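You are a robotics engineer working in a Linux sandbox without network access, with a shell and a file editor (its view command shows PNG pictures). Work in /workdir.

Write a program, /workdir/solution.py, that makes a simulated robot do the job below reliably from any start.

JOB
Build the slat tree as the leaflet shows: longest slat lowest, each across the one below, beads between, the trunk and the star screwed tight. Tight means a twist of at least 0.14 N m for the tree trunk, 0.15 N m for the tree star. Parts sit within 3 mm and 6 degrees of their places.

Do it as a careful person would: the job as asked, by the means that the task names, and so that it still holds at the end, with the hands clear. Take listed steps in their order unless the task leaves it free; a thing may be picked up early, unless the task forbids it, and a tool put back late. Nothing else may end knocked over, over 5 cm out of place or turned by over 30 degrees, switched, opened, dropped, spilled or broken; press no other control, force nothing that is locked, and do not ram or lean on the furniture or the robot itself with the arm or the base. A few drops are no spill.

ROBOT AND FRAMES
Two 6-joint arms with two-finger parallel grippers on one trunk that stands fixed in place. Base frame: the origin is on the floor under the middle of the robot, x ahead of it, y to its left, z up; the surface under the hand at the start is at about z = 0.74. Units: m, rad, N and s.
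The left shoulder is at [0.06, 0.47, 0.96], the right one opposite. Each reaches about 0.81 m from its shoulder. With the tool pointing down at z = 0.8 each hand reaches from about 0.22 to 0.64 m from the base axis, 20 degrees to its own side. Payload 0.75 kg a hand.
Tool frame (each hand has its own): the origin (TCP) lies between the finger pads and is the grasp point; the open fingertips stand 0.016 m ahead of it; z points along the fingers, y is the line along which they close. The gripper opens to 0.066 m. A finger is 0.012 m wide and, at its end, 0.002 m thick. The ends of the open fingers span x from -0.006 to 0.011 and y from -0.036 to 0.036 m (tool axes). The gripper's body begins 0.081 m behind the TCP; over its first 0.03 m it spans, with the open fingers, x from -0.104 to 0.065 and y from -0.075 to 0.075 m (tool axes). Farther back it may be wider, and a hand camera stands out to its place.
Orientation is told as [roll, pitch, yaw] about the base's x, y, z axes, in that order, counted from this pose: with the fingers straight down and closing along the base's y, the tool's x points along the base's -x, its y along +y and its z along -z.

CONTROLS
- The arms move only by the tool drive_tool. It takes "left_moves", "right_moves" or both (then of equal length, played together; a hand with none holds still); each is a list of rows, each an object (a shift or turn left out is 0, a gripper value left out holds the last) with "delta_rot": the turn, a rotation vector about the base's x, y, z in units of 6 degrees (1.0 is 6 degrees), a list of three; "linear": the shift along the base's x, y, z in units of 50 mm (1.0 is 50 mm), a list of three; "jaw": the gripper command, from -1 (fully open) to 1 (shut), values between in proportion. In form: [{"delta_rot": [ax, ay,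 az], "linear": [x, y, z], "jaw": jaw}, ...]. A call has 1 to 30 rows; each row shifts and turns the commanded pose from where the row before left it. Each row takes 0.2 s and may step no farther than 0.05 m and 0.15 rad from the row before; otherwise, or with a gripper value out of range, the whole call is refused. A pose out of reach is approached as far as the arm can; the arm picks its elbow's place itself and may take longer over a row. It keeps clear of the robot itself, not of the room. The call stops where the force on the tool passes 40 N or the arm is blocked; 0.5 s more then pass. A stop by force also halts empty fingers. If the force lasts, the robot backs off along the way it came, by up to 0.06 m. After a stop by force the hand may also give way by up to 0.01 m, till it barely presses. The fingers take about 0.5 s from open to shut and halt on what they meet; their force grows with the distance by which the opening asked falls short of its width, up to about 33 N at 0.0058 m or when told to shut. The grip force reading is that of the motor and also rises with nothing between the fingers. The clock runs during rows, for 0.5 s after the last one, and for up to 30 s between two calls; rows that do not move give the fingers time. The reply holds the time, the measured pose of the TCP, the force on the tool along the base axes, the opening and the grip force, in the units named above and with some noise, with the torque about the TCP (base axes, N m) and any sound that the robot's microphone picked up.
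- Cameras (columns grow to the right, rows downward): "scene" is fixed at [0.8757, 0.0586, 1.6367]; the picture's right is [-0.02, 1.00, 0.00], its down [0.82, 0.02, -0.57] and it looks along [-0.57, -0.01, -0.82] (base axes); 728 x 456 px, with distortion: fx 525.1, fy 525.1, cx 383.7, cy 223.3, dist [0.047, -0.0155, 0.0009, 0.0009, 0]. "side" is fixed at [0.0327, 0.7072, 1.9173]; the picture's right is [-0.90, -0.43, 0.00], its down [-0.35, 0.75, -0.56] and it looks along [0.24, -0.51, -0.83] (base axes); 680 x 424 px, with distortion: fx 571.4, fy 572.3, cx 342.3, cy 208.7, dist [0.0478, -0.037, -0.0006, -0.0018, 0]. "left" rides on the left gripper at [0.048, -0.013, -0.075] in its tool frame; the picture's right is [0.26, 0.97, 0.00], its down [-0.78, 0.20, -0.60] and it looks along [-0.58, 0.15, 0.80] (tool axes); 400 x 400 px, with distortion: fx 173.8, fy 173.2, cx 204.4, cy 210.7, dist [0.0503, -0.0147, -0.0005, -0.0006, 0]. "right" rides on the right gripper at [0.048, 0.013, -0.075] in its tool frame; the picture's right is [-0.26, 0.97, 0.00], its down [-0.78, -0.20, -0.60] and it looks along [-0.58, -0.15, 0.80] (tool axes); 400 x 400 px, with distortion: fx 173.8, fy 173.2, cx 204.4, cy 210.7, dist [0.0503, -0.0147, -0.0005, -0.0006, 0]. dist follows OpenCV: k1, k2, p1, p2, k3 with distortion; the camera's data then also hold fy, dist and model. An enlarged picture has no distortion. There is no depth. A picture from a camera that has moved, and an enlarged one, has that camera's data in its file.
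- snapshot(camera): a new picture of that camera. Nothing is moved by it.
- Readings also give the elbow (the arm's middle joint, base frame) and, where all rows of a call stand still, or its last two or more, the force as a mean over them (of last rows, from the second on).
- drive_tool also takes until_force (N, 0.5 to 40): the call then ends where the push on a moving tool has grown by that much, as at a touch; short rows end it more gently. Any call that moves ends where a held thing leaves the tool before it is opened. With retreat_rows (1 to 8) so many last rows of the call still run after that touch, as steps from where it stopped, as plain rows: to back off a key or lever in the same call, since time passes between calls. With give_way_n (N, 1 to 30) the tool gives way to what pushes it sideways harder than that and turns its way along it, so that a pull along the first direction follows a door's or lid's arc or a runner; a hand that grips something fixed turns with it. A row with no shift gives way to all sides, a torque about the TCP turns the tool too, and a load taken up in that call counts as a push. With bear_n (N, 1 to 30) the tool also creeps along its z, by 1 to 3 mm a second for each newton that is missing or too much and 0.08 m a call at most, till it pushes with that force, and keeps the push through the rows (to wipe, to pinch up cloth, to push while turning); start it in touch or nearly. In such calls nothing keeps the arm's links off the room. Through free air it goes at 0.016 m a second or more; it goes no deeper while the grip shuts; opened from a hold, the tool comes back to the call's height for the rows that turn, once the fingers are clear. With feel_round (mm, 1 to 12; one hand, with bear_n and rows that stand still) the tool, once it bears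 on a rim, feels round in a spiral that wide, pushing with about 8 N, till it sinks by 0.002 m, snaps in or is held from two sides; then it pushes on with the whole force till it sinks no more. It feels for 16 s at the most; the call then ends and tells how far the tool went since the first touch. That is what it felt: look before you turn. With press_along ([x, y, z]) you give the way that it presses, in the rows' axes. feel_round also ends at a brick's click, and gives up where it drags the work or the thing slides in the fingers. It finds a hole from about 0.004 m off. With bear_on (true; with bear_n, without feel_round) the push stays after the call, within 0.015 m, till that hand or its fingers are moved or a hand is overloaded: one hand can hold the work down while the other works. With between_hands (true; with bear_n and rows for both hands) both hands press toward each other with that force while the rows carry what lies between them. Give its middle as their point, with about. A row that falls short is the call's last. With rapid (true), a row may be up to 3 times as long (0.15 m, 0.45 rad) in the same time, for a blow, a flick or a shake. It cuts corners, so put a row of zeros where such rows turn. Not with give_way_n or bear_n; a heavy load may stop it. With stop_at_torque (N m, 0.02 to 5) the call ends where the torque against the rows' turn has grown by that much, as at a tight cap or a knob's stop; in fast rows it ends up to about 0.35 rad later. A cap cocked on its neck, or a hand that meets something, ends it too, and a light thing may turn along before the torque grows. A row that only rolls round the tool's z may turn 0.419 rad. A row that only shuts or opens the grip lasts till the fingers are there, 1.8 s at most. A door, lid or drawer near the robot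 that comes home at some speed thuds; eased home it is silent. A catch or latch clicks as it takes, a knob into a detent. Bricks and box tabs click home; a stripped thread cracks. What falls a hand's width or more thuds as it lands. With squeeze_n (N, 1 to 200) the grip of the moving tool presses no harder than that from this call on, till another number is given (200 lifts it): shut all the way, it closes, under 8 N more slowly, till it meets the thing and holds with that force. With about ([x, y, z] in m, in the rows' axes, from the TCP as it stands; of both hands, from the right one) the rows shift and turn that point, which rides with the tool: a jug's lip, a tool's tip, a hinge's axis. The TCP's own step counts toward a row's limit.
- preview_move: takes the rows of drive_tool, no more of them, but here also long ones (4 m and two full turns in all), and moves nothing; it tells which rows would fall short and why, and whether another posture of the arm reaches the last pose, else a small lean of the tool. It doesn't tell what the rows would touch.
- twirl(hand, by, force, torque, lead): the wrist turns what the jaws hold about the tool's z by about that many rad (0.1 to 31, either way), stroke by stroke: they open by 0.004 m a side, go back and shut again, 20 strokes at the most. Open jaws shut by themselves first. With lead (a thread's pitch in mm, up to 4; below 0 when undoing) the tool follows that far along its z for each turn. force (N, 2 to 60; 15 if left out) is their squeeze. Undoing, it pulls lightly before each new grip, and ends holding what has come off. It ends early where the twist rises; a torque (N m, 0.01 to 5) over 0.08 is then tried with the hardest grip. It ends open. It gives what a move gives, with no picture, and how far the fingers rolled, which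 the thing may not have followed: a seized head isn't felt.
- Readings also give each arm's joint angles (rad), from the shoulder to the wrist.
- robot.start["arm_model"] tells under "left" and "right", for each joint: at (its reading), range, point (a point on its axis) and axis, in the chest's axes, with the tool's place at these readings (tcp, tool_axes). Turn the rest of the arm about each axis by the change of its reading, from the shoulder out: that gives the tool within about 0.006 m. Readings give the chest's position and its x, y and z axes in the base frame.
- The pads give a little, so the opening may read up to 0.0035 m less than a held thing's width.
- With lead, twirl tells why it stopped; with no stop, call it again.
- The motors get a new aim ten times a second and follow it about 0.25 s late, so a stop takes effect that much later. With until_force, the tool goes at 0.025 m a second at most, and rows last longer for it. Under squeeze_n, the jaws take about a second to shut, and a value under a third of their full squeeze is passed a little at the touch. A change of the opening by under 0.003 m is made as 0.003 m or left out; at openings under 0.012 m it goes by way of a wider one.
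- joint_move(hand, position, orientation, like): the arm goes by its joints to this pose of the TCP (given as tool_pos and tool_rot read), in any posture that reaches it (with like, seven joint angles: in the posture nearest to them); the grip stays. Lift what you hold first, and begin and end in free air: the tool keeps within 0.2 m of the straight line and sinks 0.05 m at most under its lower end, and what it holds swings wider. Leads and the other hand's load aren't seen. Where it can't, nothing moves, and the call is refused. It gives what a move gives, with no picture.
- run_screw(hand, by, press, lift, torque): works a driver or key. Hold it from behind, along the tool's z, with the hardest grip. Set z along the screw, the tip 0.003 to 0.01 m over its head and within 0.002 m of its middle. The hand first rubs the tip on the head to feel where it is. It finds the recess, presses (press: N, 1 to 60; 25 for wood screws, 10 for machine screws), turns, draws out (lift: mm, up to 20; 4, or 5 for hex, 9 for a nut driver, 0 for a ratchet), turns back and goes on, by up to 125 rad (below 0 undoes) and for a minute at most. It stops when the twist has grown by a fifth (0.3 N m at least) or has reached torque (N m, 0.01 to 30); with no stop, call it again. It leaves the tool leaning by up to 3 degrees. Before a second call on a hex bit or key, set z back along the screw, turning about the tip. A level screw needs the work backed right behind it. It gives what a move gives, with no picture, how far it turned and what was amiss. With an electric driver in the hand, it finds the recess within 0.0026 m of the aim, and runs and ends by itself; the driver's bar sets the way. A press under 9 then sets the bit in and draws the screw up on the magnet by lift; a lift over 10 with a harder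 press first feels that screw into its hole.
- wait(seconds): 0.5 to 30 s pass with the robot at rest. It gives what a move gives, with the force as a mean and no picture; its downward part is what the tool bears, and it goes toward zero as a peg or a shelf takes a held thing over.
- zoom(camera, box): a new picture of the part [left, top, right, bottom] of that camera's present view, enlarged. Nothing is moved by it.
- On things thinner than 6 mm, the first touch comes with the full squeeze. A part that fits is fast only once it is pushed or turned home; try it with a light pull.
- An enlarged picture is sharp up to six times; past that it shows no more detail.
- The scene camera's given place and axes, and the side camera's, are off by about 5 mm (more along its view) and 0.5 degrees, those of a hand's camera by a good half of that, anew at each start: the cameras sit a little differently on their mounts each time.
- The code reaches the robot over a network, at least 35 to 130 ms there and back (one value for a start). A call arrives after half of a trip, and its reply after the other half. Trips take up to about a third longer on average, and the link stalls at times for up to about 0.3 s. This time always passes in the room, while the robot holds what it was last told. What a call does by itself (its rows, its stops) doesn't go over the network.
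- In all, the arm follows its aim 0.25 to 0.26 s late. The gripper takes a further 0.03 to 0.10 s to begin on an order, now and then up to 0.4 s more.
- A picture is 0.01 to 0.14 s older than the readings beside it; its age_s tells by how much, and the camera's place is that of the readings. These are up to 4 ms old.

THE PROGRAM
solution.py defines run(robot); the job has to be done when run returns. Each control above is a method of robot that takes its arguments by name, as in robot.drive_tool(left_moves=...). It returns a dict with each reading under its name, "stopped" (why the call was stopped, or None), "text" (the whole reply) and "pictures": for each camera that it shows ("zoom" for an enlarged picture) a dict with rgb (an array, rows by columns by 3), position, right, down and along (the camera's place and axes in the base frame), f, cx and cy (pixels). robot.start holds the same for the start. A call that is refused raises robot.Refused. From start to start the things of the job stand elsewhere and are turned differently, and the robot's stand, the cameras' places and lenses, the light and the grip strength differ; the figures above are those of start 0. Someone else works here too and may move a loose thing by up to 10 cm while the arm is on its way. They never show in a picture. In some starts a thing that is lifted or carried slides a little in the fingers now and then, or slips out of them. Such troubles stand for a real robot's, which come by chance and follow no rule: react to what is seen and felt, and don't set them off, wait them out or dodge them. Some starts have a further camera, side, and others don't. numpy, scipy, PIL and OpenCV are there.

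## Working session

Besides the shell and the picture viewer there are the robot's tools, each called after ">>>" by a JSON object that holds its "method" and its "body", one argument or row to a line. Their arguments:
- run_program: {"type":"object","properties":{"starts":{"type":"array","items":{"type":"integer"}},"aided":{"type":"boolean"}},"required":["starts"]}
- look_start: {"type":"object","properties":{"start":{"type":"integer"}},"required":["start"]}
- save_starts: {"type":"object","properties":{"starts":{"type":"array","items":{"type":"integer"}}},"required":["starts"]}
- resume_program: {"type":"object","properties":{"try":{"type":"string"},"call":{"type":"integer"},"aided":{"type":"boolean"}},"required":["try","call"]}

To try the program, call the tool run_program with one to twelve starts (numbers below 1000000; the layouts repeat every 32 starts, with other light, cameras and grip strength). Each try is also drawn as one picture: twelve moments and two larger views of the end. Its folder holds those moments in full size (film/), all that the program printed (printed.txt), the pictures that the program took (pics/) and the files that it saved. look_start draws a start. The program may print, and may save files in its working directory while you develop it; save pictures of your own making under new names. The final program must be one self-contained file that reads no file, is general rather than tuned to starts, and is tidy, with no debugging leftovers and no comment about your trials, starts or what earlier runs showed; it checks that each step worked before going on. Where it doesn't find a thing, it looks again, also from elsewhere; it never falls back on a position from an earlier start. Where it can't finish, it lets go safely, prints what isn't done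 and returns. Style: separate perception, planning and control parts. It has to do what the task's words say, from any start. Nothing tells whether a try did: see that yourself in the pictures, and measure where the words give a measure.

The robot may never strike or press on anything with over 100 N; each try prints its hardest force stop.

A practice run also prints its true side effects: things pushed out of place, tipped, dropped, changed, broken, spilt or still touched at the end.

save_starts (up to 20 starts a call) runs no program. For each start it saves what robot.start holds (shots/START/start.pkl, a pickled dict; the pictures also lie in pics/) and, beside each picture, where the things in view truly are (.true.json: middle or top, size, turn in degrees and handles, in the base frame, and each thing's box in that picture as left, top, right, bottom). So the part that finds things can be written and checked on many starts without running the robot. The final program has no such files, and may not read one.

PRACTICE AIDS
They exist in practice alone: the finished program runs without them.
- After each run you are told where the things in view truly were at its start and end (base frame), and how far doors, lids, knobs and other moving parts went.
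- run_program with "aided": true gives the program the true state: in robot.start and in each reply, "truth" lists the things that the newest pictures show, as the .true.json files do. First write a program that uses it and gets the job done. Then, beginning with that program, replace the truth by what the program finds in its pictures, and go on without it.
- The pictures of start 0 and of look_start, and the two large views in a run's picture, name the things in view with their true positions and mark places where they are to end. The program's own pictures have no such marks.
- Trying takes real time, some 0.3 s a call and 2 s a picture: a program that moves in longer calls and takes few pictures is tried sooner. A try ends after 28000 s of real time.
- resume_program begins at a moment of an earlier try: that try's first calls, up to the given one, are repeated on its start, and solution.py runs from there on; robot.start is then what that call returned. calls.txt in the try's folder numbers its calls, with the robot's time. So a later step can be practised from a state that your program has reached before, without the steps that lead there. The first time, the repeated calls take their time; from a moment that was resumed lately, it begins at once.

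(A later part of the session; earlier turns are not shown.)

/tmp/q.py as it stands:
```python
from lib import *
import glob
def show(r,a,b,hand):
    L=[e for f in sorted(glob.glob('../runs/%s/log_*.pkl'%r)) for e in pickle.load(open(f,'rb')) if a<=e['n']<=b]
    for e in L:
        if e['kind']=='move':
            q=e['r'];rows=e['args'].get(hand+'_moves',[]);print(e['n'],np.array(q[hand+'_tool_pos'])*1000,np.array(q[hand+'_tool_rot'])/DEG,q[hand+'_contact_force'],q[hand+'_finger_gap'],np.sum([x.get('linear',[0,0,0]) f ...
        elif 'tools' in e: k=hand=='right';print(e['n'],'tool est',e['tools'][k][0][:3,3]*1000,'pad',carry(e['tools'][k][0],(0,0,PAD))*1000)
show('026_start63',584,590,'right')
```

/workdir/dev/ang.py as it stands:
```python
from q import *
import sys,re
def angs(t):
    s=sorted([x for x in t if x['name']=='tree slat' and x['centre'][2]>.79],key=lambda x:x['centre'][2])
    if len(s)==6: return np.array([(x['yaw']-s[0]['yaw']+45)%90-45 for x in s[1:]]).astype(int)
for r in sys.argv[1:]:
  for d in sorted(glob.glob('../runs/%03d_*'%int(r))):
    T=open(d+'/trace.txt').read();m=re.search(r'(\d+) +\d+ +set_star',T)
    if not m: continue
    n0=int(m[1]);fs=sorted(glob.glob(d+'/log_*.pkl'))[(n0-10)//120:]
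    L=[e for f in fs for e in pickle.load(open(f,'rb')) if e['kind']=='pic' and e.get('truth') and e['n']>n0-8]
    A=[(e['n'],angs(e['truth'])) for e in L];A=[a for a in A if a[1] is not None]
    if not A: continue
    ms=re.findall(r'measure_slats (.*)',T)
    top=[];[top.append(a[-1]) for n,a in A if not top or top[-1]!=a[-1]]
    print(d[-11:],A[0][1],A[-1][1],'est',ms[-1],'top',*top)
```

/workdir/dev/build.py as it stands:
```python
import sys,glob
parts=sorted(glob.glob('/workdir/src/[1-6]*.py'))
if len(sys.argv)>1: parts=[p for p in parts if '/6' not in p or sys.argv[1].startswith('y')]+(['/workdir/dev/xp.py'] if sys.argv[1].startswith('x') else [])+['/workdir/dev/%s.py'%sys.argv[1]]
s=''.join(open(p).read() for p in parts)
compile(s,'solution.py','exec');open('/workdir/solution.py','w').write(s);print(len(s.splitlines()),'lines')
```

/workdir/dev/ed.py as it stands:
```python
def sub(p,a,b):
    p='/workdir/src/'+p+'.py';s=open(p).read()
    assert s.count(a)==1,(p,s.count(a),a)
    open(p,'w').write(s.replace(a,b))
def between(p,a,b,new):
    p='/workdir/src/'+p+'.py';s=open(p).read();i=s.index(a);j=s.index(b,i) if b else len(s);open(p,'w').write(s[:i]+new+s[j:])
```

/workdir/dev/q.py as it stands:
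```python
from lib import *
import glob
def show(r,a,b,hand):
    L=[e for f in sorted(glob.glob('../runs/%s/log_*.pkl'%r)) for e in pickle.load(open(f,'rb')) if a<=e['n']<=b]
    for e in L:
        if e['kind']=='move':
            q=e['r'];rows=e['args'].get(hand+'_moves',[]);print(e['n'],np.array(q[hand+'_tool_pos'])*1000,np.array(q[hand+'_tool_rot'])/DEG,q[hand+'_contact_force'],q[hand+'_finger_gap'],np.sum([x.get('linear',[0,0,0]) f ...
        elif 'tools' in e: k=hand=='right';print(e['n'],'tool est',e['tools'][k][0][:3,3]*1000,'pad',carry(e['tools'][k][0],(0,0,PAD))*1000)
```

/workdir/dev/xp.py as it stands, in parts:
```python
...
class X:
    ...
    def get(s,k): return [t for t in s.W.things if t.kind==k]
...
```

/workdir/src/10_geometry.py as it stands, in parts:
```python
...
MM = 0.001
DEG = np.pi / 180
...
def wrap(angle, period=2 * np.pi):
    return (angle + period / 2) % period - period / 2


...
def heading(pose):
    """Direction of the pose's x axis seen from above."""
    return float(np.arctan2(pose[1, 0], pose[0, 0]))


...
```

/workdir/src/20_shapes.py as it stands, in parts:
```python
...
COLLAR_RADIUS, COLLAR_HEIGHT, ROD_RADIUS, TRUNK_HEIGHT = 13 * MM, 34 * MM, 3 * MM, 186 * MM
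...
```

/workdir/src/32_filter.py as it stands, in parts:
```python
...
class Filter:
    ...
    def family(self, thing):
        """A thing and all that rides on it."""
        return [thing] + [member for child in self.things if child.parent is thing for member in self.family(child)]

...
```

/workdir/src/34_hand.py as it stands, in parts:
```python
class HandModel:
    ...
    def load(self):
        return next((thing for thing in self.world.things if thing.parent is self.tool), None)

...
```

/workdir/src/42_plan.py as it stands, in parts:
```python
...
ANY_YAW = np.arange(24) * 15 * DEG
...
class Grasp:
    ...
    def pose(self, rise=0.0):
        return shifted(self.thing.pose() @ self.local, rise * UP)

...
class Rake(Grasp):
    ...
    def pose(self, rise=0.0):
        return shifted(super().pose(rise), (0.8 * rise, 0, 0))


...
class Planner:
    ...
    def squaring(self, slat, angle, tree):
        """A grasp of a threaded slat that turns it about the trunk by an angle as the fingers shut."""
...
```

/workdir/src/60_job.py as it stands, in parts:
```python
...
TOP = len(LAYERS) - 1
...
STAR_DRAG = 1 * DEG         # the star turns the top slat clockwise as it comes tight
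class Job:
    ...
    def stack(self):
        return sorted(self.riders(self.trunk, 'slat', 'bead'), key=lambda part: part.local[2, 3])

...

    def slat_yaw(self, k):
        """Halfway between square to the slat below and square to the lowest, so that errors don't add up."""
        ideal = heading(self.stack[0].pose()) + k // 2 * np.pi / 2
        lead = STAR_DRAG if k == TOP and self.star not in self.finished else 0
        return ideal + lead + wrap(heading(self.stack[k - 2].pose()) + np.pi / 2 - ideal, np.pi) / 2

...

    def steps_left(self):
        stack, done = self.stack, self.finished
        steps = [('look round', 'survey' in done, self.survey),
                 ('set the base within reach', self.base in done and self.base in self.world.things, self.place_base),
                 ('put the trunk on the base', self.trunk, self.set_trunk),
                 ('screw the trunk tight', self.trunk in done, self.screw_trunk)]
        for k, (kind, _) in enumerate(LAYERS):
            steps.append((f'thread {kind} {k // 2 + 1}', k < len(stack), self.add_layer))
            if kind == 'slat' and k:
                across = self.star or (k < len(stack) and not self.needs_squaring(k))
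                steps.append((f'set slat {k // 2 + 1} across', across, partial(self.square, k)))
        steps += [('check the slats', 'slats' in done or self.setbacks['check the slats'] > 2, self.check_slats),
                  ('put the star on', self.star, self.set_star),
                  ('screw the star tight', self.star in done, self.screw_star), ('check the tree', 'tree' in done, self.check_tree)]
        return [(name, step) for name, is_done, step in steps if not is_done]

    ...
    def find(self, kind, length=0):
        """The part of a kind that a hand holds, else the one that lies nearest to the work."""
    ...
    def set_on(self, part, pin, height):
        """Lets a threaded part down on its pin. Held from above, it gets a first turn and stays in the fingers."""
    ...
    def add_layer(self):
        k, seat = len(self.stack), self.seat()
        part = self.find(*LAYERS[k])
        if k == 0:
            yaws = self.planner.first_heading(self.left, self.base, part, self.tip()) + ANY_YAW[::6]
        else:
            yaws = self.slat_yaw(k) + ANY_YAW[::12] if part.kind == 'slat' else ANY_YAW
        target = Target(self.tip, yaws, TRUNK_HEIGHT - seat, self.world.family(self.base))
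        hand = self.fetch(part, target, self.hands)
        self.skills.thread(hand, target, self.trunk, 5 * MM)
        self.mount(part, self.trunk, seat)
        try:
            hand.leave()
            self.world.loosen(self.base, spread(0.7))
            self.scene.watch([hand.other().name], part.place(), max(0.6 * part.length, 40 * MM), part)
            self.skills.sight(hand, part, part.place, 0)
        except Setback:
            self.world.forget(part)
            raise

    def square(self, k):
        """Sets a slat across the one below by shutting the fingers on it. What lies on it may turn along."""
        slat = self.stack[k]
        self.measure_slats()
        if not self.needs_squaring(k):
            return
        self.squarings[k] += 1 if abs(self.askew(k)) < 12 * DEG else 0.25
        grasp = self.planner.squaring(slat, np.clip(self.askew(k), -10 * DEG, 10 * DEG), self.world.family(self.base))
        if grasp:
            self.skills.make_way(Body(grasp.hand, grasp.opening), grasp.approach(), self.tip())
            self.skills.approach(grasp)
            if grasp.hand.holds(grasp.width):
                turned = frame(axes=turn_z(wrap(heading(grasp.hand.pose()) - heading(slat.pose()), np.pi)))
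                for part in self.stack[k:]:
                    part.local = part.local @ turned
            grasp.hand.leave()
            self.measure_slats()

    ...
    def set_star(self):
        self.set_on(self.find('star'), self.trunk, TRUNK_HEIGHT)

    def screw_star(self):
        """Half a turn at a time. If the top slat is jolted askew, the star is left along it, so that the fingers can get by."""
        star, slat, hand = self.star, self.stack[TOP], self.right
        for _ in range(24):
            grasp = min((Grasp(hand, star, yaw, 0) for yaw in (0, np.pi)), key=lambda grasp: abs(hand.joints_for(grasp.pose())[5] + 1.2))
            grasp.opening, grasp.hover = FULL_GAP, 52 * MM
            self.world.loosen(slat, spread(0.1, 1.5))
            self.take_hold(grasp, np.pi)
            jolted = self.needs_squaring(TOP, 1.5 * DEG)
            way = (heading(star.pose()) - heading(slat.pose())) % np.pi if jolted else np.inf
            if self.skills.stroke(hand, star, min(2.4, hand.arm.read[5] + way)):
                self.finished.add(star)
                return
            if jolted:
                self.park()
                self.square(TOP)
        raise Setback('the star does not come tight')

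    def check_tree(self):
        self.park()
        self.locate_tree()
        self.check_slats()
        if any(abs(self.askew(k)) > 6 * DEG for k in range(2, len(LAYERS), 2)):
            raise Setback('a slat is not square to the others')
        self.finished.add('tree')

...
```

View /workdir/dev/a.png

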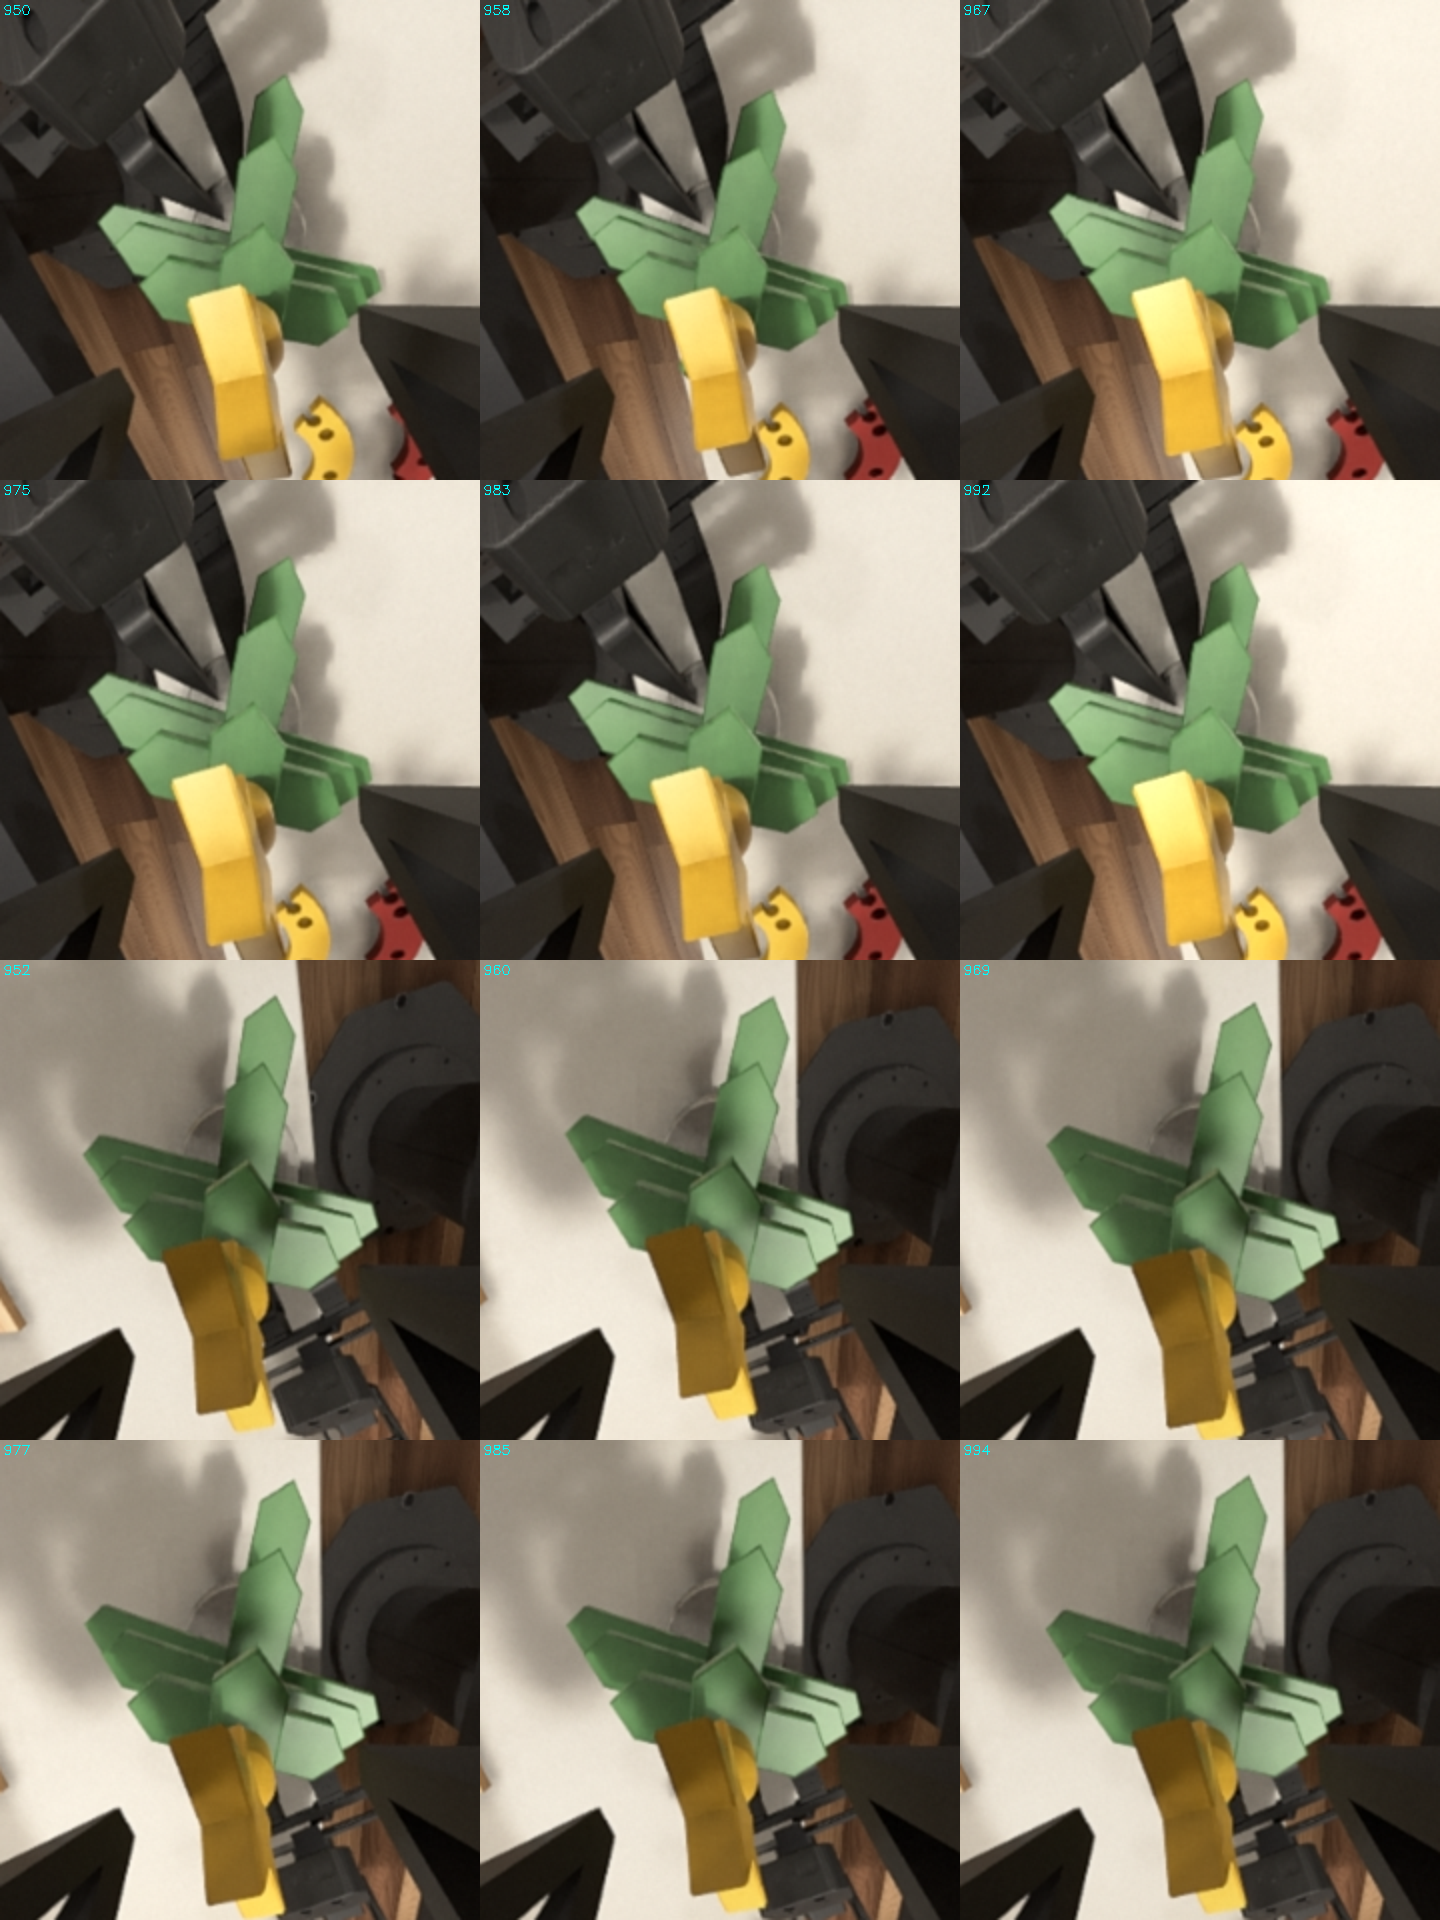

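```bash
cd /workdir; rm -rf runs/039_start18[235-9]/pics runs/039_start19*/pics; for d in runs/037_*; do echo $d $(grep -c " square" $d/trace.txt); grep "measure_slats" $d/trace.txt | awk '{$2="";print}' | cut -c1-90; done | head -120; cd dev; python ang.py 37 38
```

```text
runs/037_start158 2
372  measure_slats [17.7]
387  measure_slats [5.4]
390  measure_slats [5.4]
404  measure_slats [-2.1]
720  measure_slats [-1.9 0.3 -1.8 -0.4 0.2]
846  measure_slats [-1.7 0.4 -1.9 -0. -3.3]
runs/037_start159 1
520  measure_slats [-0.8 -1. 2.4]
535  measure_slats [-0.9 -1. -0.5]
705  measure_slats [-0.7 -0.8 -0.1 -0.9 -0.7]
860  measure_slats [-0.9 -0.7 -0.1 0.2 -1.4]
runs/037_start160 1
722  measure_slats [-1.2 0.6 -0.9 0. -1.4]
726  measure_slats [-1.3 0.6 -0.9 0. -1.5]
744  measure_slats [-1.3 0.5 -0.8 -0.1 -1.6]
865  measure_slats [-1.4 0.6 -0.8 2.4 -2. ]
runs/037_start161 1
416  measure_slats [-4.3]
431  measure_slats [1.]
820  measure_slats [ 0.6 1.7 0.3 0.8 -0.1]
945  measure_slats [ 0.5 1.6 0.3 1.4 -0.7]
runs/037_start162 0
775  measure_slats [ 0.5 0.9 -1.3 -0.8 -0.8]
900  measure_slats [ 0.5 0.9 -0.9 0.2 2. ]
runs/037_start163 5
495  measure_slats [-2.3 6.5]
510  measure_slats [-2.4 -2. ]
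514  measure_slats [-2.4 -2.1]
529  measure_slats [-0.4 -3.3]
533  measure_slats [-0.4 -3.3]
548  measure_slats [-0.5 -0.7]
731  measure_slats [-0. -0.5 -0.6 3.6]
748  measure_slats [-0.1 -0.9 -0.3 0.3]
828  measure_slats [-0.1 -0.8 -0.4 0.3 -1.9]
832  measure_slats [-0.1 -0.7 -0.4 0.3 -2. ]
851  measure_slats [-0.2 -0.8 -0.6 0.3 -0.7]
972  measure_slats [-0.1 -0.7 0.3 2.5 -0.6]
runs/037_start164 0
734  measure_slats [-1.7 -0.3 -0.8 -1. -0.4]
863  measure_slats [-1.7 -0.2 0.2 -0.1 -0.3]
runs/037_start165 1
539  measure_slats [-1.1 3.2]
553  measure_slats [-1.2 0.3]
855  measure_slats [-1.1 0.2 -1.2 -0.7 -0.6]
980  measure_slats [-1. 0.1 -0.4 -0.4 -0.3]
runs/037_start166 1
518  measure_slats [-0.7 7.8]
533  measure_slats [-0.7 0.8]
787  measure_slats [-0.3 0.5 -0.3 -0.3 0.6]
911  measure_slats [-0.5 0.6 0.6 0.7 0.9]
runs/037_start167 0
675  measure_slats [-1. 1.7 -0.9 1.7 -1.3]
803  measure_slats [-1. 1.9 0.6 1.6 0.4]
runs/037_start168 0
744  measure_slats [-1.5 0.9 -1.3 -0.2 -1. ]
868  measure_slats [-0.9 0.6 0. 0.4 -1. ]
runs/037_start169 0
797  measure_slats [ 1.4 0.7 1.1 1. -0.4]
923  measure_slats [ 1.3 0.4 1.8 0. -3.6]
37_start158 [1 0 2 1 1] [2 0 2 1 3] est [-1.7  0.4 -1.9 -0.  -3.3] top 1 2 3 2 3 4 3
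37_start159 [0 1 1 1 2] [1 1 1 0 2] est [-0.9 -0.7 -0.1  0.2 -1.4] top 2 3 4 3 2
37_start160 [1 0 1 0 2] [ 1  0  0 -2  1] est [-1.4  0.6 -0.8  2.4 -2. ] top 2 3 2 3 2 1
37_start161 [ 0 -2 -1 -1  1] [ 0 -1 -1 -1  0] est [ 0.5  1.6  0.3  1.4 -0.7] top 1 0 1 2 0
37_start162 [ 0 -1  1  2  3] [-1 -1  0  0 -2] est [ 0.5  0.9 -0.9  0.2  2. ] top 3 2 1 -1 -2
37_start163 [-1  0  0  0  1] [ 0  1  0 -2 -2] est [-0.1 -0.7  0.3  2.5 -0.6] top 1 0 -2
37_start164 [2 1 1 1 2] [2 1 1 1 1] est [-1.7 -0.2  0.2 -0.1 -0.3] top 2 3 2 1
37_start165 [1 0 1 2 3] [1 0 1 1 1] est [-1.   0.1 -0.4 -0.4 -0.3] top 3 2 3 2 1
37_start166 [ 0 -1  0  0  0] [ 1  0  0 -1 -2] est [-0.5  0.6  0.6  0.7  0.9] top 0 1 -2
37_start167 [ 1 -1  0 -1  2] [ 1 -2 -1 -3 -2] est [-1.   1.9  0.6  1.6  0.4] top 2 1 2 1 -2
37_start168 [1 0 0 0 2] [1 0 1 0 1] est [-0.9  0.6  0.   0.4 -1. ] top 2 1 2 1
37_start169 [-1 -1 -2 -1  1] [-1 -1 -2 -2  3] est [ 1.3  0.4  1.8  0.  -3.6] top 1 0 4 5 4 5 3
38_start170 [ 0  0  1 -1  4] [ 0  0  0 -2  0] est [-0.  -0.4  0.3  2.4 -2.4] top 4 1 0 3 2 0
38_start171 [ 0 -2 -1 -1 -4] [ 0 -2 -1 -1 -1] est [ 0.2  1.5 -0.3  1.6 -0.7] top -4 -3 -4 1 2 1 -1
38_start172 [1 2 3 2 6] [-1 -1  0 -1  2] est [ 1.9 -0.1 -0.1  0.8 -2.6] top 6 7 6 5 4 3 4 3 2
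38_start173 [ 1  0  0 -2 -4] [ 1  0  0 -3 -2] est [-1.2  0.7  0.3  2.7  0.1] top -4 -3 -4 0 -1 -2
38_start174 [0 0 1 0 7] [ 0 -1  0 -1  2] est [-0.3  0.2 -0.7  0.8 -3.7] top 7 4 5 4 2
38_start175 [1 0 0 1 7] [ 1  0  0  0 -3] est [-0.6  0.3  0.8 -0.2  3.5] top 7 6 -1 -2 -1 -2 -3
38_start176 [-1 -1 -1 -1 -4] [-1 -2 -2 -3 -3] est [1.  1.2 0.8 0.9 1.6] top -4 -5 -1 -3
38_start177 [-1 -3 -3 -3  5] [-1 -2 -3 -3 -3] est [0.6 2.  1.4 1.8 0.1] top 5 6 0 -3
38_start178 [-1 -3 -1 -2 -6] [-2 -3 -1 -3 -2] est [ 1.1  1.9 -0.5  2.2 -1.2] top -6 -5 1 0 1 -2
38_start179 [ 0 -1  0  0 -4] [-3 -3 -3 -4 -3] est [ 3.1  1.6  1.1  2.3 -2. ] top -4 -3 -5 -6 -1 0 -1 0 -3
38_start180 [ 0  0  1 -1 -4] [-1  0 -1 -3 -3] est [ 0.4 -0.2  0.4  2.2  0.9] top -4 -5 0 -3
38_start181 [ 0  1  0  0 -5] [-1  0 -1 -2 -2] est [ 0.4 -0.6  1.1  1.5  0.2] top -5 -6 1 0 -2
```

```bash
cd /workdir/dev; cat zone.py; ls ../runs/038_start172 | head -40; grep -n "out of reach" ../runs/038_start172/trace.txt | head; cat ../src/40_space.py | sed -n 1,110p
```

```text
from rs import *
import time,os
if os.environ.get('X'): exec(open(os.environ['X']).read())
def zone(run,n,step=15):
    job=job_at(run,n);P=job.planner
    for t in list(job.world.things):
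        if t.parent is None and t.kind in('slat',): job.world.forget(t)
    B=job.scene.loose('bead');bead=B[0]
    for t in B[1:]: job.world.forget(t)
    c=job.base.place();print(run,n,len(job.stack),'base',c[:2],'heading %.0f'%(heading(job.stack[0].pose())/DEG));bad=0;t0=time.time()
    for dx in range(135,-136,-step):
        row=''
        for dy in range(135,-136,-step):
            r=np.hypot(dx,dy)
            if r<60 or r>140 or c[0]+dx*MM<.2: row+='  ';continue
            bead.local=resting(c+(dx*MM,dy*MM,0));g=P.best_grasp(P.grasps(bead,job.hands))
            row+=' '+('.' if g and type(g) is Grasp else '+' if g else '#');bad+=g is None
        print(row)
    print('bad',bad,'%.0fs'%(time.time()-t0))
for a in sys.argv[1:]:
    r,n=a.split(':');zone(r,int(n))
calls.txt
film
film.png
log_00.pkl
log_01.pkl
log_02.pkl
log_03.pkl
log_04.pkl
log_05.pkl
log_06.pkl
log_07.pkl
printed.txt
solution.py
start.pkl
state_0000.pkl
state_0028.pkl
state_0055.pkl
state_0111.pkl
state_0189.pkl
state_0232.pkl
state_0276.pkl
state_0318.pkl
state_0323.pkl
state_0337.pkl
state_0349.pkl
state_0393.pkl
state_0432.pkl
state_0474.pkl
state_0531.pkl
state_0574.pkl
state_0610.pkl
state_0624.pkl
state_0636.pkl
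state_0648.pkl
state_0660.pkl
state_0697.pkl
state_0745.pkl
state_0747.pkl
state_0762.pkl
state_0814.pkl
254: 337   567   SETBACK the bead was out of reach
477: 610   982   SETBACK the bead was out of reach
494: 624   991   SETBACK the bead was out of reach
511: 636   991   SETBACK the bead was out of reach
528: 648   991   SETBACK the bead was out of reach


# ======================================================================================
# Planning, 1: clearances and routes
# ======================================================================================

TRAVEL_ROOM = 18 * MM


def strain(q):
    """How awkward a posture is; infinite near a joint's end, the arm's full stretch or a straight wrist."""
    if q[1] > -0.13 or not 0.38 < q[2] < 2.4 or not 0.25 < q[4] < 2.1 or np.abs(q).max() > 2.95:
        return np.inf
    return 25 * max(0, q[1] + 0.17) + 2 * max(0, 0.75 - q[2]) + 2 * max(0, 0.6 - q[4]) + 0.25 * abs(q[3]) + 0.08 * abs(q[5])


def level(yaw):
    return np.array([np.cos(yaw), np.sin(yaw), 0.0])


def far_side(marks, y):
    """How far out the table is known to be free; the leaflet may stand a little askew."""
    return (marks[:, 0] - 0.14 * np.abs(y[:, None] - marks[:, 1])).max(1)


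def clearances(balls, others):
    """Each ball's distance from the nearest of some others."""
    return (cdist(balls[:, :3], others[:, :3]) - others[:, 3]).min(1) - balls[:, 3]


class Body:
    """An arm with its fingers at some opening and perhaps a load, as balls."""

    def __init__(self, hand, gap, load=None, grip=None):
        self.hand, self.load = hand, load
        fingers = np.repeat(FINGER_BALLS + (0, gap / 2, 0, 0), 2, axis=0)
        fingers[::2, 1] *= -1
        self.riders = fingers[::-1]
        if load is not None:
            self.riders = np.vstack([self.riders, carry_balls(grip, balls_of(load.kind, load.length))])

    @classmethod
    def of(cls, hand):
        load = hand.load()
        return cls(hand, hand.gap, load, load and load.local)

    def balls(self, q):
        arm = self.hand.body_balls(q) + (0, 0, 0, 4 * MM)
        return np.vstack([arm, carry_balls(self.hand.arm.true_pose(q), self.riders)])


class Space:
    """The room as one body may use it. Past the farthest parts stands the leaflet, which leans back."""

    def __init__(self, scene, body, spared=(), rivals=None, travelling=False):
        """Fingertips and load may touch the spared things. Rivals are balls of the other arm."""
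        self.body, self.hand, self.marks, self.rivals = body, body.hand, scene.marks(), rivals
        self.travelling = travelling
        pieces = [(None, DECK.planes)]
        for thing in scene.world.things:
            if thing is not body.load and thing.parent not in [hand.tool for hand in scene.world.hands]:
                pieces += [(thing, solid.planes @ inverse(thing.pose())) for solid in thing.solids]
        self.planes = np.concatenate([planes for _, planes in pieces])
        self.starts = np.cumsum([0] + [len(planes) for _, planes in pieces[:-1]])
        count = len(body.balls(self.hand.arm.read))
        self.first_load = count - len(body.riders) + 2 * len(FINGER_BALLS)
        self.spared = np.outer(np.arange(count) >= self.first_load - 20, [thing in spared for thing, _ in pieces])

    @classmethod
    def for_travel(cls, scene, hand):
        other = hand.other()
        return cls(scene, Body.of(hand), rivals=Body.of(other).balls(other.arm.read), travelling=True)

    def gaps(self, q):
        """Each ball's distance from the nearest obstacle."""
        balls = self.body.balls(q)
        x, y, z, radii = balls.T
        things = np.maximum.reduceat(balls[:, :3] @ self.planes[:, :3].T + self.planes[:, 3], self.starts, axis=1)
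        wall = far_side(self.marks, y) + 0.055 + 0.45 * (z - TABLE_Z)
        floor = z - TABLE_Z + (-12 * MM if self.travelling else 8 * MM)
        if not self.travelling:
            floor[self.first_load:] = np.inf
        gaps = np.minimum(np.where(self.spared, np.inf, things).min(1), np.minimum(wall - x, floor))
        if self.rivals is not None:
            gaps = np.minimum(gaps, clearances(balls, self.rivals) + radii)
        if self.travelling and self.body.load is not None:     # a load is kept over the table
            k = self.first_load
            gaps[k] = min(gaps[k], x[k] + radii[k] + 2 * TRAVEL_ROOM - self.marks[:, 0].min())
        return gaps - radii

    def costs(self, poses):
        """Costs of a row of tool poses, as far as they are within reach and touch nothing."""
        costs, last = [], None
        for pose in poses:
            q = self.hand.joints_for(pose)
            if strain(q) == np.inf or (last is not None and np.abs(q - last).max() > 0.9):
                break
            room, last = self.gaps(q).min(), q
            if room < 2 * MM:
                break
            costs.append(strain(q) + max(0.0, 1 - room / (10 * MM)))
        return costs

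    def cost(self, poses):
        costs = self.costs(poses)
        return max(costs) if len(costs) == len(poses) else np.inf


class Router:
    """Finds a way through free air as straight legs in joint space, by a lazy graph search."""
```

```bash
cd /workdir/dev; python build.py y1 >/dev/null; cat rs.py | head -30; grep -n "BEAD_RADIUS *=\|BEAD_RADIUS,.*=" ../src/*.py; cat > p1.py <<'E'
class Tight(Grasp):
    def __init__(s,*a,op=38):
        super().__init__(*a); s.opening=op*MM
_g=Planner.grasps
def grasps(self,thing,hands):
    o=_g(self,thing,hands)
    M=os.environ.get('M','')
    ex=[Tight(hand,thing,yaw,lean*DEG,op=float(os.environ.get('OP',38))) for hand in hands for lean in eval(os.environ.get('L','[56]')) for yaw in np.arange(0,360,float(os.environ.get('Y',15)))*DEG]
    for g in ex: g.cost+=3
    return o+ex
Planner.grasps=grasps
E
(X=p1.py L='[56]' python zone.py 38.172:610 > /tmp/z1.txt &  X=p1.py L='[25,35,43,50,56,-25,-35,-43]' Y=7.5 OP=30 python zone.py 38.172:610 > /tmp/z2.txt; wait); paste /tmp/z1.txt /tmp/z2.txt
```

```text
"""offline: restore a job's state from a run and get at its logged pictures"""
from lib import *
def folder(n):
    a,_,b=str(n).partition('.');return glob.glob('/workdir/runs/%03d_start%s'%(int(a),b or '*'))[0]
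def job_at(run,n):
    class Un(pickle.Unpickler):
        def persistent_load(s,p): return None if p=='robot' else globals()[p[2:]]
        def find_class(s,m,n):
            return globals()[n] if n in globals() and not m.startswith(('numpy','collections')) else super().find_class(m,n)
    name,d=Un(open(folder(run)+'/state_%04d.pkl'%n,'rb')).load()
    job=Job.__new__(Job);job.__dict__.update(d);return job
def log(run):
    return {e['n']:e for f in sorted(glob.glob(folder(run)+'/log_*.pkl')) for e in pickle.load(open(f,'rb'))}
def view_at(job,L,n):
    m=max(k for k in L if k<n and L[k]['kind']=='move')
    for h in job.hands: h.take_reply(L[m]['r'])
    return View(job.scene.cameras[L[n]['cam']],L[n]['pic'])
../src/20_shapes.py:11:BEAD_RADIUS, BEAD_HEIGHT = 10.3 * MM, 14.8 * MM
38.172 610 9 base [ 0.33 -0.04] heading -28	38.172 610 9 base [ 0.33 -0.04] heading -28
               . . . . .              	               . . . . .              
           . . . . . . . . .          	           . . . . . . . . .          
       . . . . . . . . . . . . .      	       . . . . . . . . . . . . .      
     . . . . . . . . # # . . . . .    	     . . . . . . . . + # . . . . .    
     . . . . . . . . # # . . . . .    	     . . . . . . . . # # . . . . .    
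   . . . . . . . # # # . # . . . . .  	   . . . . . . . + # # . # . . . . .  
   . . . . . #           # . . . . .  	   . . . . . #           # . . . . .  
 . . . . . .               . . . . . .	 . . . . . .               . . . . . .
 . . . . . .               . . . . . .	 . . . . . .               . . . . . .
 . . . . . .               . . . . . .	 . . . . . .               . . . . . .
 . . . . . .               . . . . . .	 . . . . . .               . . . . . .
 . . . . . .               . . . . . .	 . . . . . .               . . . . . .
   . . . . . #           # . . . . .  	   . . . . . #           # . . . . .  
   . . . . . # # # # # # # # . . . .  	   . . . . . # # # # # # # # . . . .  
     . . . . # # # # # # # # . . .    	     . . . . # # # # # # # + . . .    
     . . . # # # # # # # # + . . .    	     . . . # # # # # # # # + . . .    
       . . . # # # # # # # + . .      	       . . . # # # # # # + + . .      
           + # # # # # # # #          	           + # # # # # # # #          
                                      	                                      
bad 51 34s	bad 47 65s
```

```bash
cd /workdir/dev; rm -rf src_bak9; cp -r ../src src_bak9; cat ed.py; grep -n "askew\|slat_yaw\|needs_squaring" *.py ../src/*.py | grep -v "^solution_\|^e.py" | cut -c1-200; cat > e.py <<'E'
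from ed import *
f='60_job'
between(f,"    def slat_yaw(self, k):","    def steps_left(self):",'''    def square_yaws(self, k):
        """A slat's headings if square to the lowest slat and to the one below. It is set between, so that errors don't add up."""
        ideal = heading(self.stack[0].pose()) + k // 2 * np.pi / 2
        lead = STAR_DRAG if k == TOP and self.star not in self.finished else 0
        return ideal + lead + np.array([0, wrap(heading(self.stack[k - 2].pose()) + np.pi / 2 - ideal, np.pi)])

    def askew(self, k):
        """The turns that would bring a slat to each of these headings."""
        yaws = self.square_yaws(k)
        return wrap(yaws[0] - heading(self.stack[k].pose()), np.pi) + yaws - yaws[0]

    def needs_squaring(self, k, extra=0.0):
        """The top slat gets the least leeway, as the star will turn it a little. Each try at a slat adds some."""
        leeway = ((1.9 if k == TOP else 2.4) + 0.35 * self.squarings[k]) * DEG + extra
        return not any(hand.load() for hand in self.hands) and self.squarings[k] < 7 and np.abs(self.askew(k)).max() > leeway

''')
sub(f,"yaws = self.slat_yaw(k) + ANY_YAW","yaws = self.square_yaws(k).mean() + ANY_YAW")
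sub(f,'''        self.squarings[k] += 1 if abs(self.askew(k)) < 12 * DEG else 0.25
        grasp = self.planner.squaring(slat, np.clip(self.askew(k), -10 * DEG, 10 * DEG), self.world.family(self.base))
''','''        angle = self.askew(k).mean()
        self.squarings[k] += 1 if abs(angle) < 12 * DEG else 0.25
        grasp = self.planner.squaring(slat, np.clip(angle, -10 * DEG, 10 * DEG), self.world.family(self.base))
''')
sub(f,"self.needs_squaring(TOP, 1.5 * DEG)","self.needs_squaring(TOP, 1.2 * DEG)")
sub(f,"if any(abs(self.askew(k)) > 6 * DEG for k","if any(np.abs(self.askew(k)).max() > 6 * DEG for k")
E
python e.py; diff -r src_bak9 ../src; cat y1.py
```

```text
def sub(p,a,b):
    p='/workdir/src/'+p+'.py';s=open(p).read()
    assert s.count(a)==1,(p,s.count(a),a)
    open(p,'w').write(s.replace(a,b))
def between(p,a,b,new):
    p='/workdir/src/'+p+'.py';s=open(p).read();i=s.index(a);j=s.index(b,i) if b else len(s);open(p,'w').write(s[:i]+new+s[j:])
e4.py:54:sub('60_job',"""    def steps_left(self):""",'''    def needs_squaring(self, k):
e4.py:57:        return not self.star and not any(hand.load() for hand in self.hands) and self.squarings[k] < 7 and abs(self.askew(k)) > leeway
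e4.py:60:sub('60_job',"k < len(stack) and stack[k] in done, partial(self.square, k)","k < len(stack) and not self.needs_squaring(k), partial(self.square, k)")
e4.py:65:        grasp = self.needs_squaring(k) and self.planner.squaring(
e4.py:66:            slat, np.clip(self.askew(k), -10 * DEG, 10 * DEG), self.world.family(self.base))
e4.py:93:        if any(abs(self.askew(k)) > 6 * DEG for k in range(2, len(LAYERS), 2)):
e5.py:2:sub('60_job',"""        grasp = self.needs_squaring(k) and self.planner.squaring(
e5.py:3:            slat, np.clip(self.askew(k), -10 * DEG, 10 * DEG), self.world.family(self.base))
e5.py:5:""","""        if not self.needs_squaring(k):
e5.py:8:        grasp = self.planner.squaring(slat, np.clip(self.askew(k), -10 * DEG, 10 * DEG), self.world.family(self.base))
trk.py:20:    print('%.1f/%s'%(-s.askew(k)/DEG,'%.1f'%(w(y[5]-y[0])-1-w(y[4]-y[0])/2) if len(y)==6 else '?'),end=' ');return False
trk.py:21:Job.needs_squaring=ns
y1.py:80:    wrapq(Job,'measure_slats',lambda s,a,r:str(np.array([s.askew(k) for k in range(2,len(s.stack),2)])/DEG))
../src/40_space.py:22:    """How far out the table is known to be free; the leaflet may stand a little askew."""
../src/42_plan.py:17:# Out at the end of the reach a flat part may be taken askew (turn, roll): the fingers set it straight.
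../src/60_job.py:83:    def slat_yaw(self, k):
../src/60_job.py:89:    def askew(self, k):
../src/60_job.py:90:        return wrap(self.slat_yaw(k) - heading(self.stack[k].pose()), np.pi)
../src/60_job.py:92:    def needs_squaring(self, k, extra=0.0):
../src/60_job.py:95:        return not any(hand.load() for hand in self.hands) and self.squarings[k] < 7 and abs(self.askew(k)) > leeway
../src/60_job.py:106:                across = self.star or (k < len(stack) and not self.needs_squaring(k))
../src/60_job.py:353:            yaws = self.slat_yaw(k) + ANY_YAW[::12] if part.kind == 'slat' else ANY_YAW
../src/60_job.py:371:        if not self.needs_squaring(k):
../src/60_job.py:373:        self.squarings[k] += 1 if abs(self.askew(k)) < 12 * DEG else 0.25
../src/60_job.py:374:        grasp = self.planner.squaring(slat, np.clip(self.askew(k), -10 * DEG, 10 * DEG), self.world.family(self.base))
../src/60_job.py:401:        """Half a turn at a time. If the top slat is jolted askew, the star is left along it, so that the fingers can get by."""
../src/60_job.py:408:            jolted = self.needs_squaring(TOP, 1.5 * DEG)
../src/60_job.py:422:        if any(abs(self.askew(k)) > 6 * DEG for k in range(2, len(LAYERS), 2)):
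diff -r src_bak9/60_job.py ../src/60_job.py
83,84c83,84
<     def slat_yaw(self, k):
<         """Halfway between square to the slat below and square to the lowest, so that errors don't add up."""
---
>     def square_yaws(self, k):
>         """A slat's headings if square to the lowest slat and to the one below. It is set between, so that errors don't add up."""
87c87
<         return ideal + lead + wrap(heading(self.stack[k - 2].pose()) + np.pi / 2 - ideal, np.pi) / 2
---
>         return ideal + lead + np.array([0, wrap(heading(self.stack[k - 2].pose()) + np.pi / 2 - ideal, np.pi)])
90c90,92
<         return wrap(self.slat_yaw(k) - heading(self.stack[k].pose()), np.pi)
---
>         """The turns that would bring a slat to each of these headings."""
>         yaws = self.square_yaws(k)
>         return wrap(yaws[0] - heading(self.stack[k].pose()), np.pi) + yaws - yaws[0]
94,95c96,97
<         leeway = ((1.4 if k == TOP else 2.2) + 0.5 * self.squarings[k]) * DEG + extra
<         return not any(hand.load() for hand in self.hands) and self.squarings[k] < 7 and abs(self.askew(k)) > leeway
---
>         leeway = ((1.9 if k == TOP else 2.4) + 0.35 * self.squarings[k]) * DEG + extra
>         return not any(hand.load() for hand in self.hands) and self.squarings[k] < 7 and np.abs(self.askew(k)).max() > leeway
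353c355
<             yaws = self.slat_yaw(k) + ANY_YAW[::12] if part.kind == 'slat' else ANY_YAW
---
>             yaws = self.square_yaws(k).mean() + ANY_YAW[::12] if part.kind == 'slat' else ANY_YAW
373,374c375,377
<         self.squarings[k] += 1 if abs(self.askew(k)) < 12 * DEG else 0.25
<         grasp = self.planner.squaring(slat, np.clip(self.askew(k), -10 * DEG, 10 * DEG), self.world.family(self.base))
---
>         angle = self.askew(k).mean()
>         self.squarings[k] += 1 if abs(angle) < 12 * DEG else 0.25
>         grasp = self.planner.squaring(slat, np.clip(angle, -10 * DEG, 10 * DEG), self.world.family(self.base))
408c411
<             jolted = self.needs_squaring(TOP, 1.5 * DEG)
---
>             jolted = self.needs_squaring(TOP, 1.2 * DEG)
422c425
<         if any(abs(self.askew(k)) > 6 * DEG for k in range(2, len(LAYERS), 2)):
---
>         if any(np.abs(self.askew(k)).max() > 6 * DEG for k in range(2, len(LAYERS), 2)):

# ---- dev wrapper: logging only ----
import pickle,time,traceback,os
np.set_printoptions(precision=1,suppress=True,linewidth=200)
LOG=[];REPLAY=None;STOP=None;RESUME=None;HOOK=None
import glob,io,sys
if os.path.exists('/workdir/dev/opt.py'): exec(open('/workdir/dev/opt.py').read())
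def folder(n):
    a,_,b=str(n).partition('.');return glob.glob('/workdir/runs/%03d_start%s'%(int(a),b or '*'))[0]
class Halt(BaseException): pass
class Spy:
    def __init__(s,r):
        s.r=r;s.start=r.start;s.Refused=r.Refused;s.tag='';s.n=0;s.old=[];s.clock=0;s.depth=0;s.out=open('trace.txt','w');s.truth=None;s.skip=None
        if REPLAY:
            d=folder(REPLAY[0]);s.start=pickle.load(open(d+'/start.pkl','rb'))
            s.old=[e for f in sorted(glob.glob(d+'/log_*.pkl')) for e in pickle.load(open(f,'rb'))];s.old=([None]*(s.old[0]['n']-1)+s.old)[:REPLAY[1]]
    def say(s,*a): print('%4d %5.0f %s'%(s.n,s.clock,' '*s.depth),*a,file=s.out,flush=True)
    def __getattr__(s,n):
        def f(**k):
            if s.n<len(s.old):
                e=s.old[s.n];assert (e['kind']=='pic')==(n in('snapshot','zoom')),(s.n,n)
                r=e['r'] if e['kind']=='move' else dict(pictures={'zoom' if n=='zoom' else k['camera']:e['pic']},truth=e['truth'])
                if s.n==len(s.old)-1: s.say('-- live from here')
            else: r=getattr(s.r,n)(**k)
            s.n+=1;s.clock=r.get('clock',s.clock)
            if n in('snapshot','zoom'): LOG.append(dict(kind='pic',tag=s.tag,cam=k['camera'],pic=list(r['pictures'].values())[0],truth=r.get('truth'),n=s.n));s.truth=r.get('truth')
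            else:
                LOG.append(dict(kind='move',tag=s.tag,call=n,args=k,r={a:b for a,b in r.items() if a!='pictures'},n=s.n))
                odd=[l for l in r['text'].split('\n') if any(w in l.lower() for w in('sound','heard','thud','click','crack','short'))]
                if r['stopped'] or odd: s.say('!!',r['stopped'],odd)
            return r
        return f
def label(x):
    if isinstance(x,Hand): return x.name
    if isinstance(x,Thing): return x.kind+('%d'%round(x.length/MM) if x.length else '')
    if isinstance(x,Grasp): return 'G(%s %s lean%.0f off%.0f c%.2f)'%(x.hand.name,label(x.thing),x.style[1]/DEG,x.style[2]/MM,x.cost)
    if isinstance(x,(float,np.floating)): return '%.3g'%x
    if isinstance(x,(int,str,bool,np.bool_)): return str(x)
    if isinstance(x,np.ndarray) and x.shape==(4,4): return str((x[:3,3]/MM).round().astype(int))
    return ''
NAMES={'tree slat':'slat','barrel bead':'bead','cast stone base':'base','tree trunk':'trunk','tree star':'star','trunk holder':'holder'}
def instrument(spy,job):
    def wrapm(cls,name,after=None):
        g=getattr(cls,name)
        def f(self,*a,**k):
            spy.say(name,*[l for l in map(label,a) if l]);spy.depth+=1;old=spy.tag;spy.tag=name
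            try:
                r=g(self,*a,**k)
                if after: spy.say('=',after(self,a,r))
                return r
            except Setback as e:
                if not hasattr(e,'said'): e.said=1;spy.say('SETBACK',e)
                raise
            finally: spy.depth-=1;spy.tag=old
        setattr(cls,name,f)
    inv=lambda s,a,r:' '.join('%s(%d,%d)'%(label(t),t.credit,len(t.witnesses)) for t in s.world.things)
    for n in 'survey look_again'.split(): wrapm(Job,n,inv)
    for n in 'recover inspect_top check_slats locate_tree place_base set_trunk screw_trunk add_layer square set_star screw_star check_tree clear_hands put_aside'.split():
        if hasattr(Job,n): wrapm(Job,n)
    def wrapq(cls,name,after):
        g=getattr(cls,name)
        def f(self,*a,**k):
            r=g(self,*a,**k);spy.say(name,after(self,a,r));return r
        setattr(cls,name,f)
    wrapm(Skills,'pick',lambda s,a,r:('gap %.1f'%(a[0].hand.gap/MM),'in hand',str((a[0].thing.local[:3,3]-a[0].grip[:3,3])/MM),str(turn_vector(a[0].thing.local[:3,:3]@a[0].grip[:3,:3].T)/DEG)))
    for n in 'set_down thread hold_down regrip draw'.split(): wrapm(Skills,n)
    wrapm(Skills,'wrench',lambda s,a,r:r)
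    wrapq(Skills,'line_up',lambda s,a,r:(r,str(a[0].miss(a[1](0),a[0].load().local[:3,3])/MM)))
    def wraps(name,after):
        g=getattr(Skills,name)
        def f(*a):
            r=g(*a);spy.say(name,after(a,r));return r
        setattr(Skills,name,staticmethod(f))
    wraps('stroke',lambda a,r:(r,a[0].twist,'q6 %.2f'%a[0].arm.read[5],'z %.1f'%(a[1].local[2,3]/MM)))
    wraps('spin',lambda a,r:(r,a[0].twist,'gap %.1f'%(a[0].gap/MM),'z %.1f'%(job.trunk.local[2,3]/MM)))
    wrapq(Hand,'press',lambda s,a,r:'%s %s lag %s z %.1f'%(s.name,a[0]/MM,s.lag/MM,(s.load() or s.tool).place()[2]/MM))
    wrapq(Hand,'roll',lambda s,a,r:'%.2f %s %s q6 %.2f'%(a[0],r,s.twist,s.arm.read[5]))
    wrapq(Scene,'relocate',lambda s,a,r:r)
    wrapq(Skills,'enter',lambda s,a,r:(r,str((a[0].load().place()-a[2].point())/MM)))
    wrapq(Job,'measure_slats',lambda s,a,r:str(np.array([s.askew(k) for k in range(2,len(s.stack),2)])/DEG))
    wrapq(Hand,'holds',lambda s,a,r:(r,s.gap))
    def record(view,sightings):
        W=job.world;e=view.entry
        if e and e['kind']=='pic':
            e.update(campose=view.camera.pose(),white=view.camera.white,things=[(t.kind,t.length,t.pose()) for t in W.things],tools=[(h.pose(),h.gap) for h in W.hands])
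    v0=View.__init__
    def vinit(self,*a): v0(self,*a);self.entry=LOG[-1] if LOG else None
    View.__init__=vinit
    g0=Scene.study
    def study(self,view):
        t0=time.process_time();b=view.camera.pose();S=g0(self,view);d=inverse(b)@view.camera.pose();record(view,S)
        spy.say('. %s%s %.1fmm %.1fdeg'%(view.camera.name[:2],'z' if view.lens.distortion is None else '',norm(d[:3,3])/MM,norm(turn_vector(d[:3,:3]))/DEG),' '.join('%s%d%s'%(t.kind[:2].upper() if q.missing else t.kind[:2],min(9,q.share*10),'' if q.missing else '!' if q.amiss else '' if q.seen else '?') for t,q in S.items() if q.points>=8),'%.1fs'%(time.process_time()-t0))
        return S
    Scene.study=study
    for n in('measure','take_stock'):
        def mk(g):
            def f(self,view,*a):
                r=g(self,view,*a)
                for v in (view if isinstance(view,list) else [view]):
                    if v: record(v,None)
                return r
            return f
        setattr(Scene,n,mk(getattr(Scene,n)))
    p0=Job.attempt
    def attempt(self,name,step):
        if STOP and STOP in name: raise Halt()
        with open('state_%04d.pkl'%spy.n,'wb') as f: Pk(f).dump((name,job.__dict__))
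        def traced():
            try: step()
            except Setback as e:
                if not hasattr(e,'said'): spy.say('SETBACK',e)
                raise
            except Exception: spy.say('CRASH',traceback.format_exc()[-1500:]);print('CRASH');raise
        return p0(self,name,traced)
    Job.attempt=attempt
    r0=Scene.refit
    def refit(self,views,S,thing,slack):
        p=thing.pose();r0(self,views,S,thing,slack);d=inverse(p)@thing.pose()
        if norm(d[:3,3])>1e-6: spy.say('  REFIT',label(thing),'%.1fmm %.1fdeg'%(norm(d[:3,3])/MM,norm(turn_vector(d[:3,:3]))/DEG))
    Scene.refit=refit
    g1=Filter.update
    def update(self,view,things):
        S=g1(self,view,things)
        if 'refit' in(sys._getframe(1).f_code.co_name,sys._getframe(2).f_code.co_name) and any(q.points>=8 for q in S.values()): spy.say('  again',view.camera.name[:2],' '.join('%s%d%s(%d)'%(t.kind[:2].upper() if q.missing else t.kind[:2],min(9,q.share*10),'!'*(q.amiss and not q.missing),q.merit) for t,q in S.items() if q.points>=8))
        return S
    Filter.update=update
class Pk(pickle.Pickler):
    def persistent_id(s,o):
        if isinstance(o,Spy): return 'robot'
        if isinstance(o,type) and globals().get(o.__name__) is o and o.__module__==__name__: return 'c:'+o.__name__
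def restore(spy,run,n):
    class Un(pickle.Unpickler):
        def persistent_load(s,p): return spy if p=='robot' else globals()[p[2:]]
    name,d=Un(open(folder(run)+'/state_%04d.pkl'%n,'rb')).load()
    job=Job.__new__(Job);job.__dict__.update(d);spy.n=n
    return job
def run(robot):
    spy=Spy(robot);t0=time.time()
    try:
        job=restore(spy,*RESUME) if RESUME else Job(spy)
        instrument(spy,job)
        if HOOK: HOOK(job,spy)
        job.run()
    except Halt: print('halted')
    except Exception: print(traceback.format_exc()[-900:])
    finally:
        print('calls',spy.n,'sim %.0f'%spy.clock,'real %.0f'%(time.time()-t0),'cpu %.0f'%time.process_time())
        LOG[:]=[shrink(e) for e in LOG]
        pickle.dump(spy.start,open('start.pkl','wb'))
        for k in range(0,len(LOG),120): pickle.dump(LOG[k:k+120],open('log_%02d.pkl'%(k//120),'wb'))
def shrink(e): return e
```

```bash
cd /workdir/dev; cat > e.py <<'E'
from ed import *
f='60_job'
sub(f,'''        self.set_on(self.find('star'), self.trunk, TRUNK_HEIGHT)
''','''        self.set_on(self.find('star'), self.trunk, TRUNK_HEIGHT)
        self.squarings[TOP] = 0
''')
E
python e.py; sed -i "s|str(np.array(\[s.askew(k) for k in range(2,len(s.stack),2)\])/DEG))|' '.join('%.1f/%.1f'%tuple(-s.askew(k)/DEG) for k in range(2,len(s.stack),2)))|" y1.py; grep -n "measure_slats" y1.py; cat opt.py; python build.py y1; rm -rf ../runs/039_start184/pics ../runs/040_start184/pics
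```

```text
80:    wrapq(Job,'measure_slats',lambda s,a,r:' '.join('%.1f/%.1f'%tuple(-s.askew(k)/DEG) for k in range(2,len(s.stack),2)))
2877 lines
```

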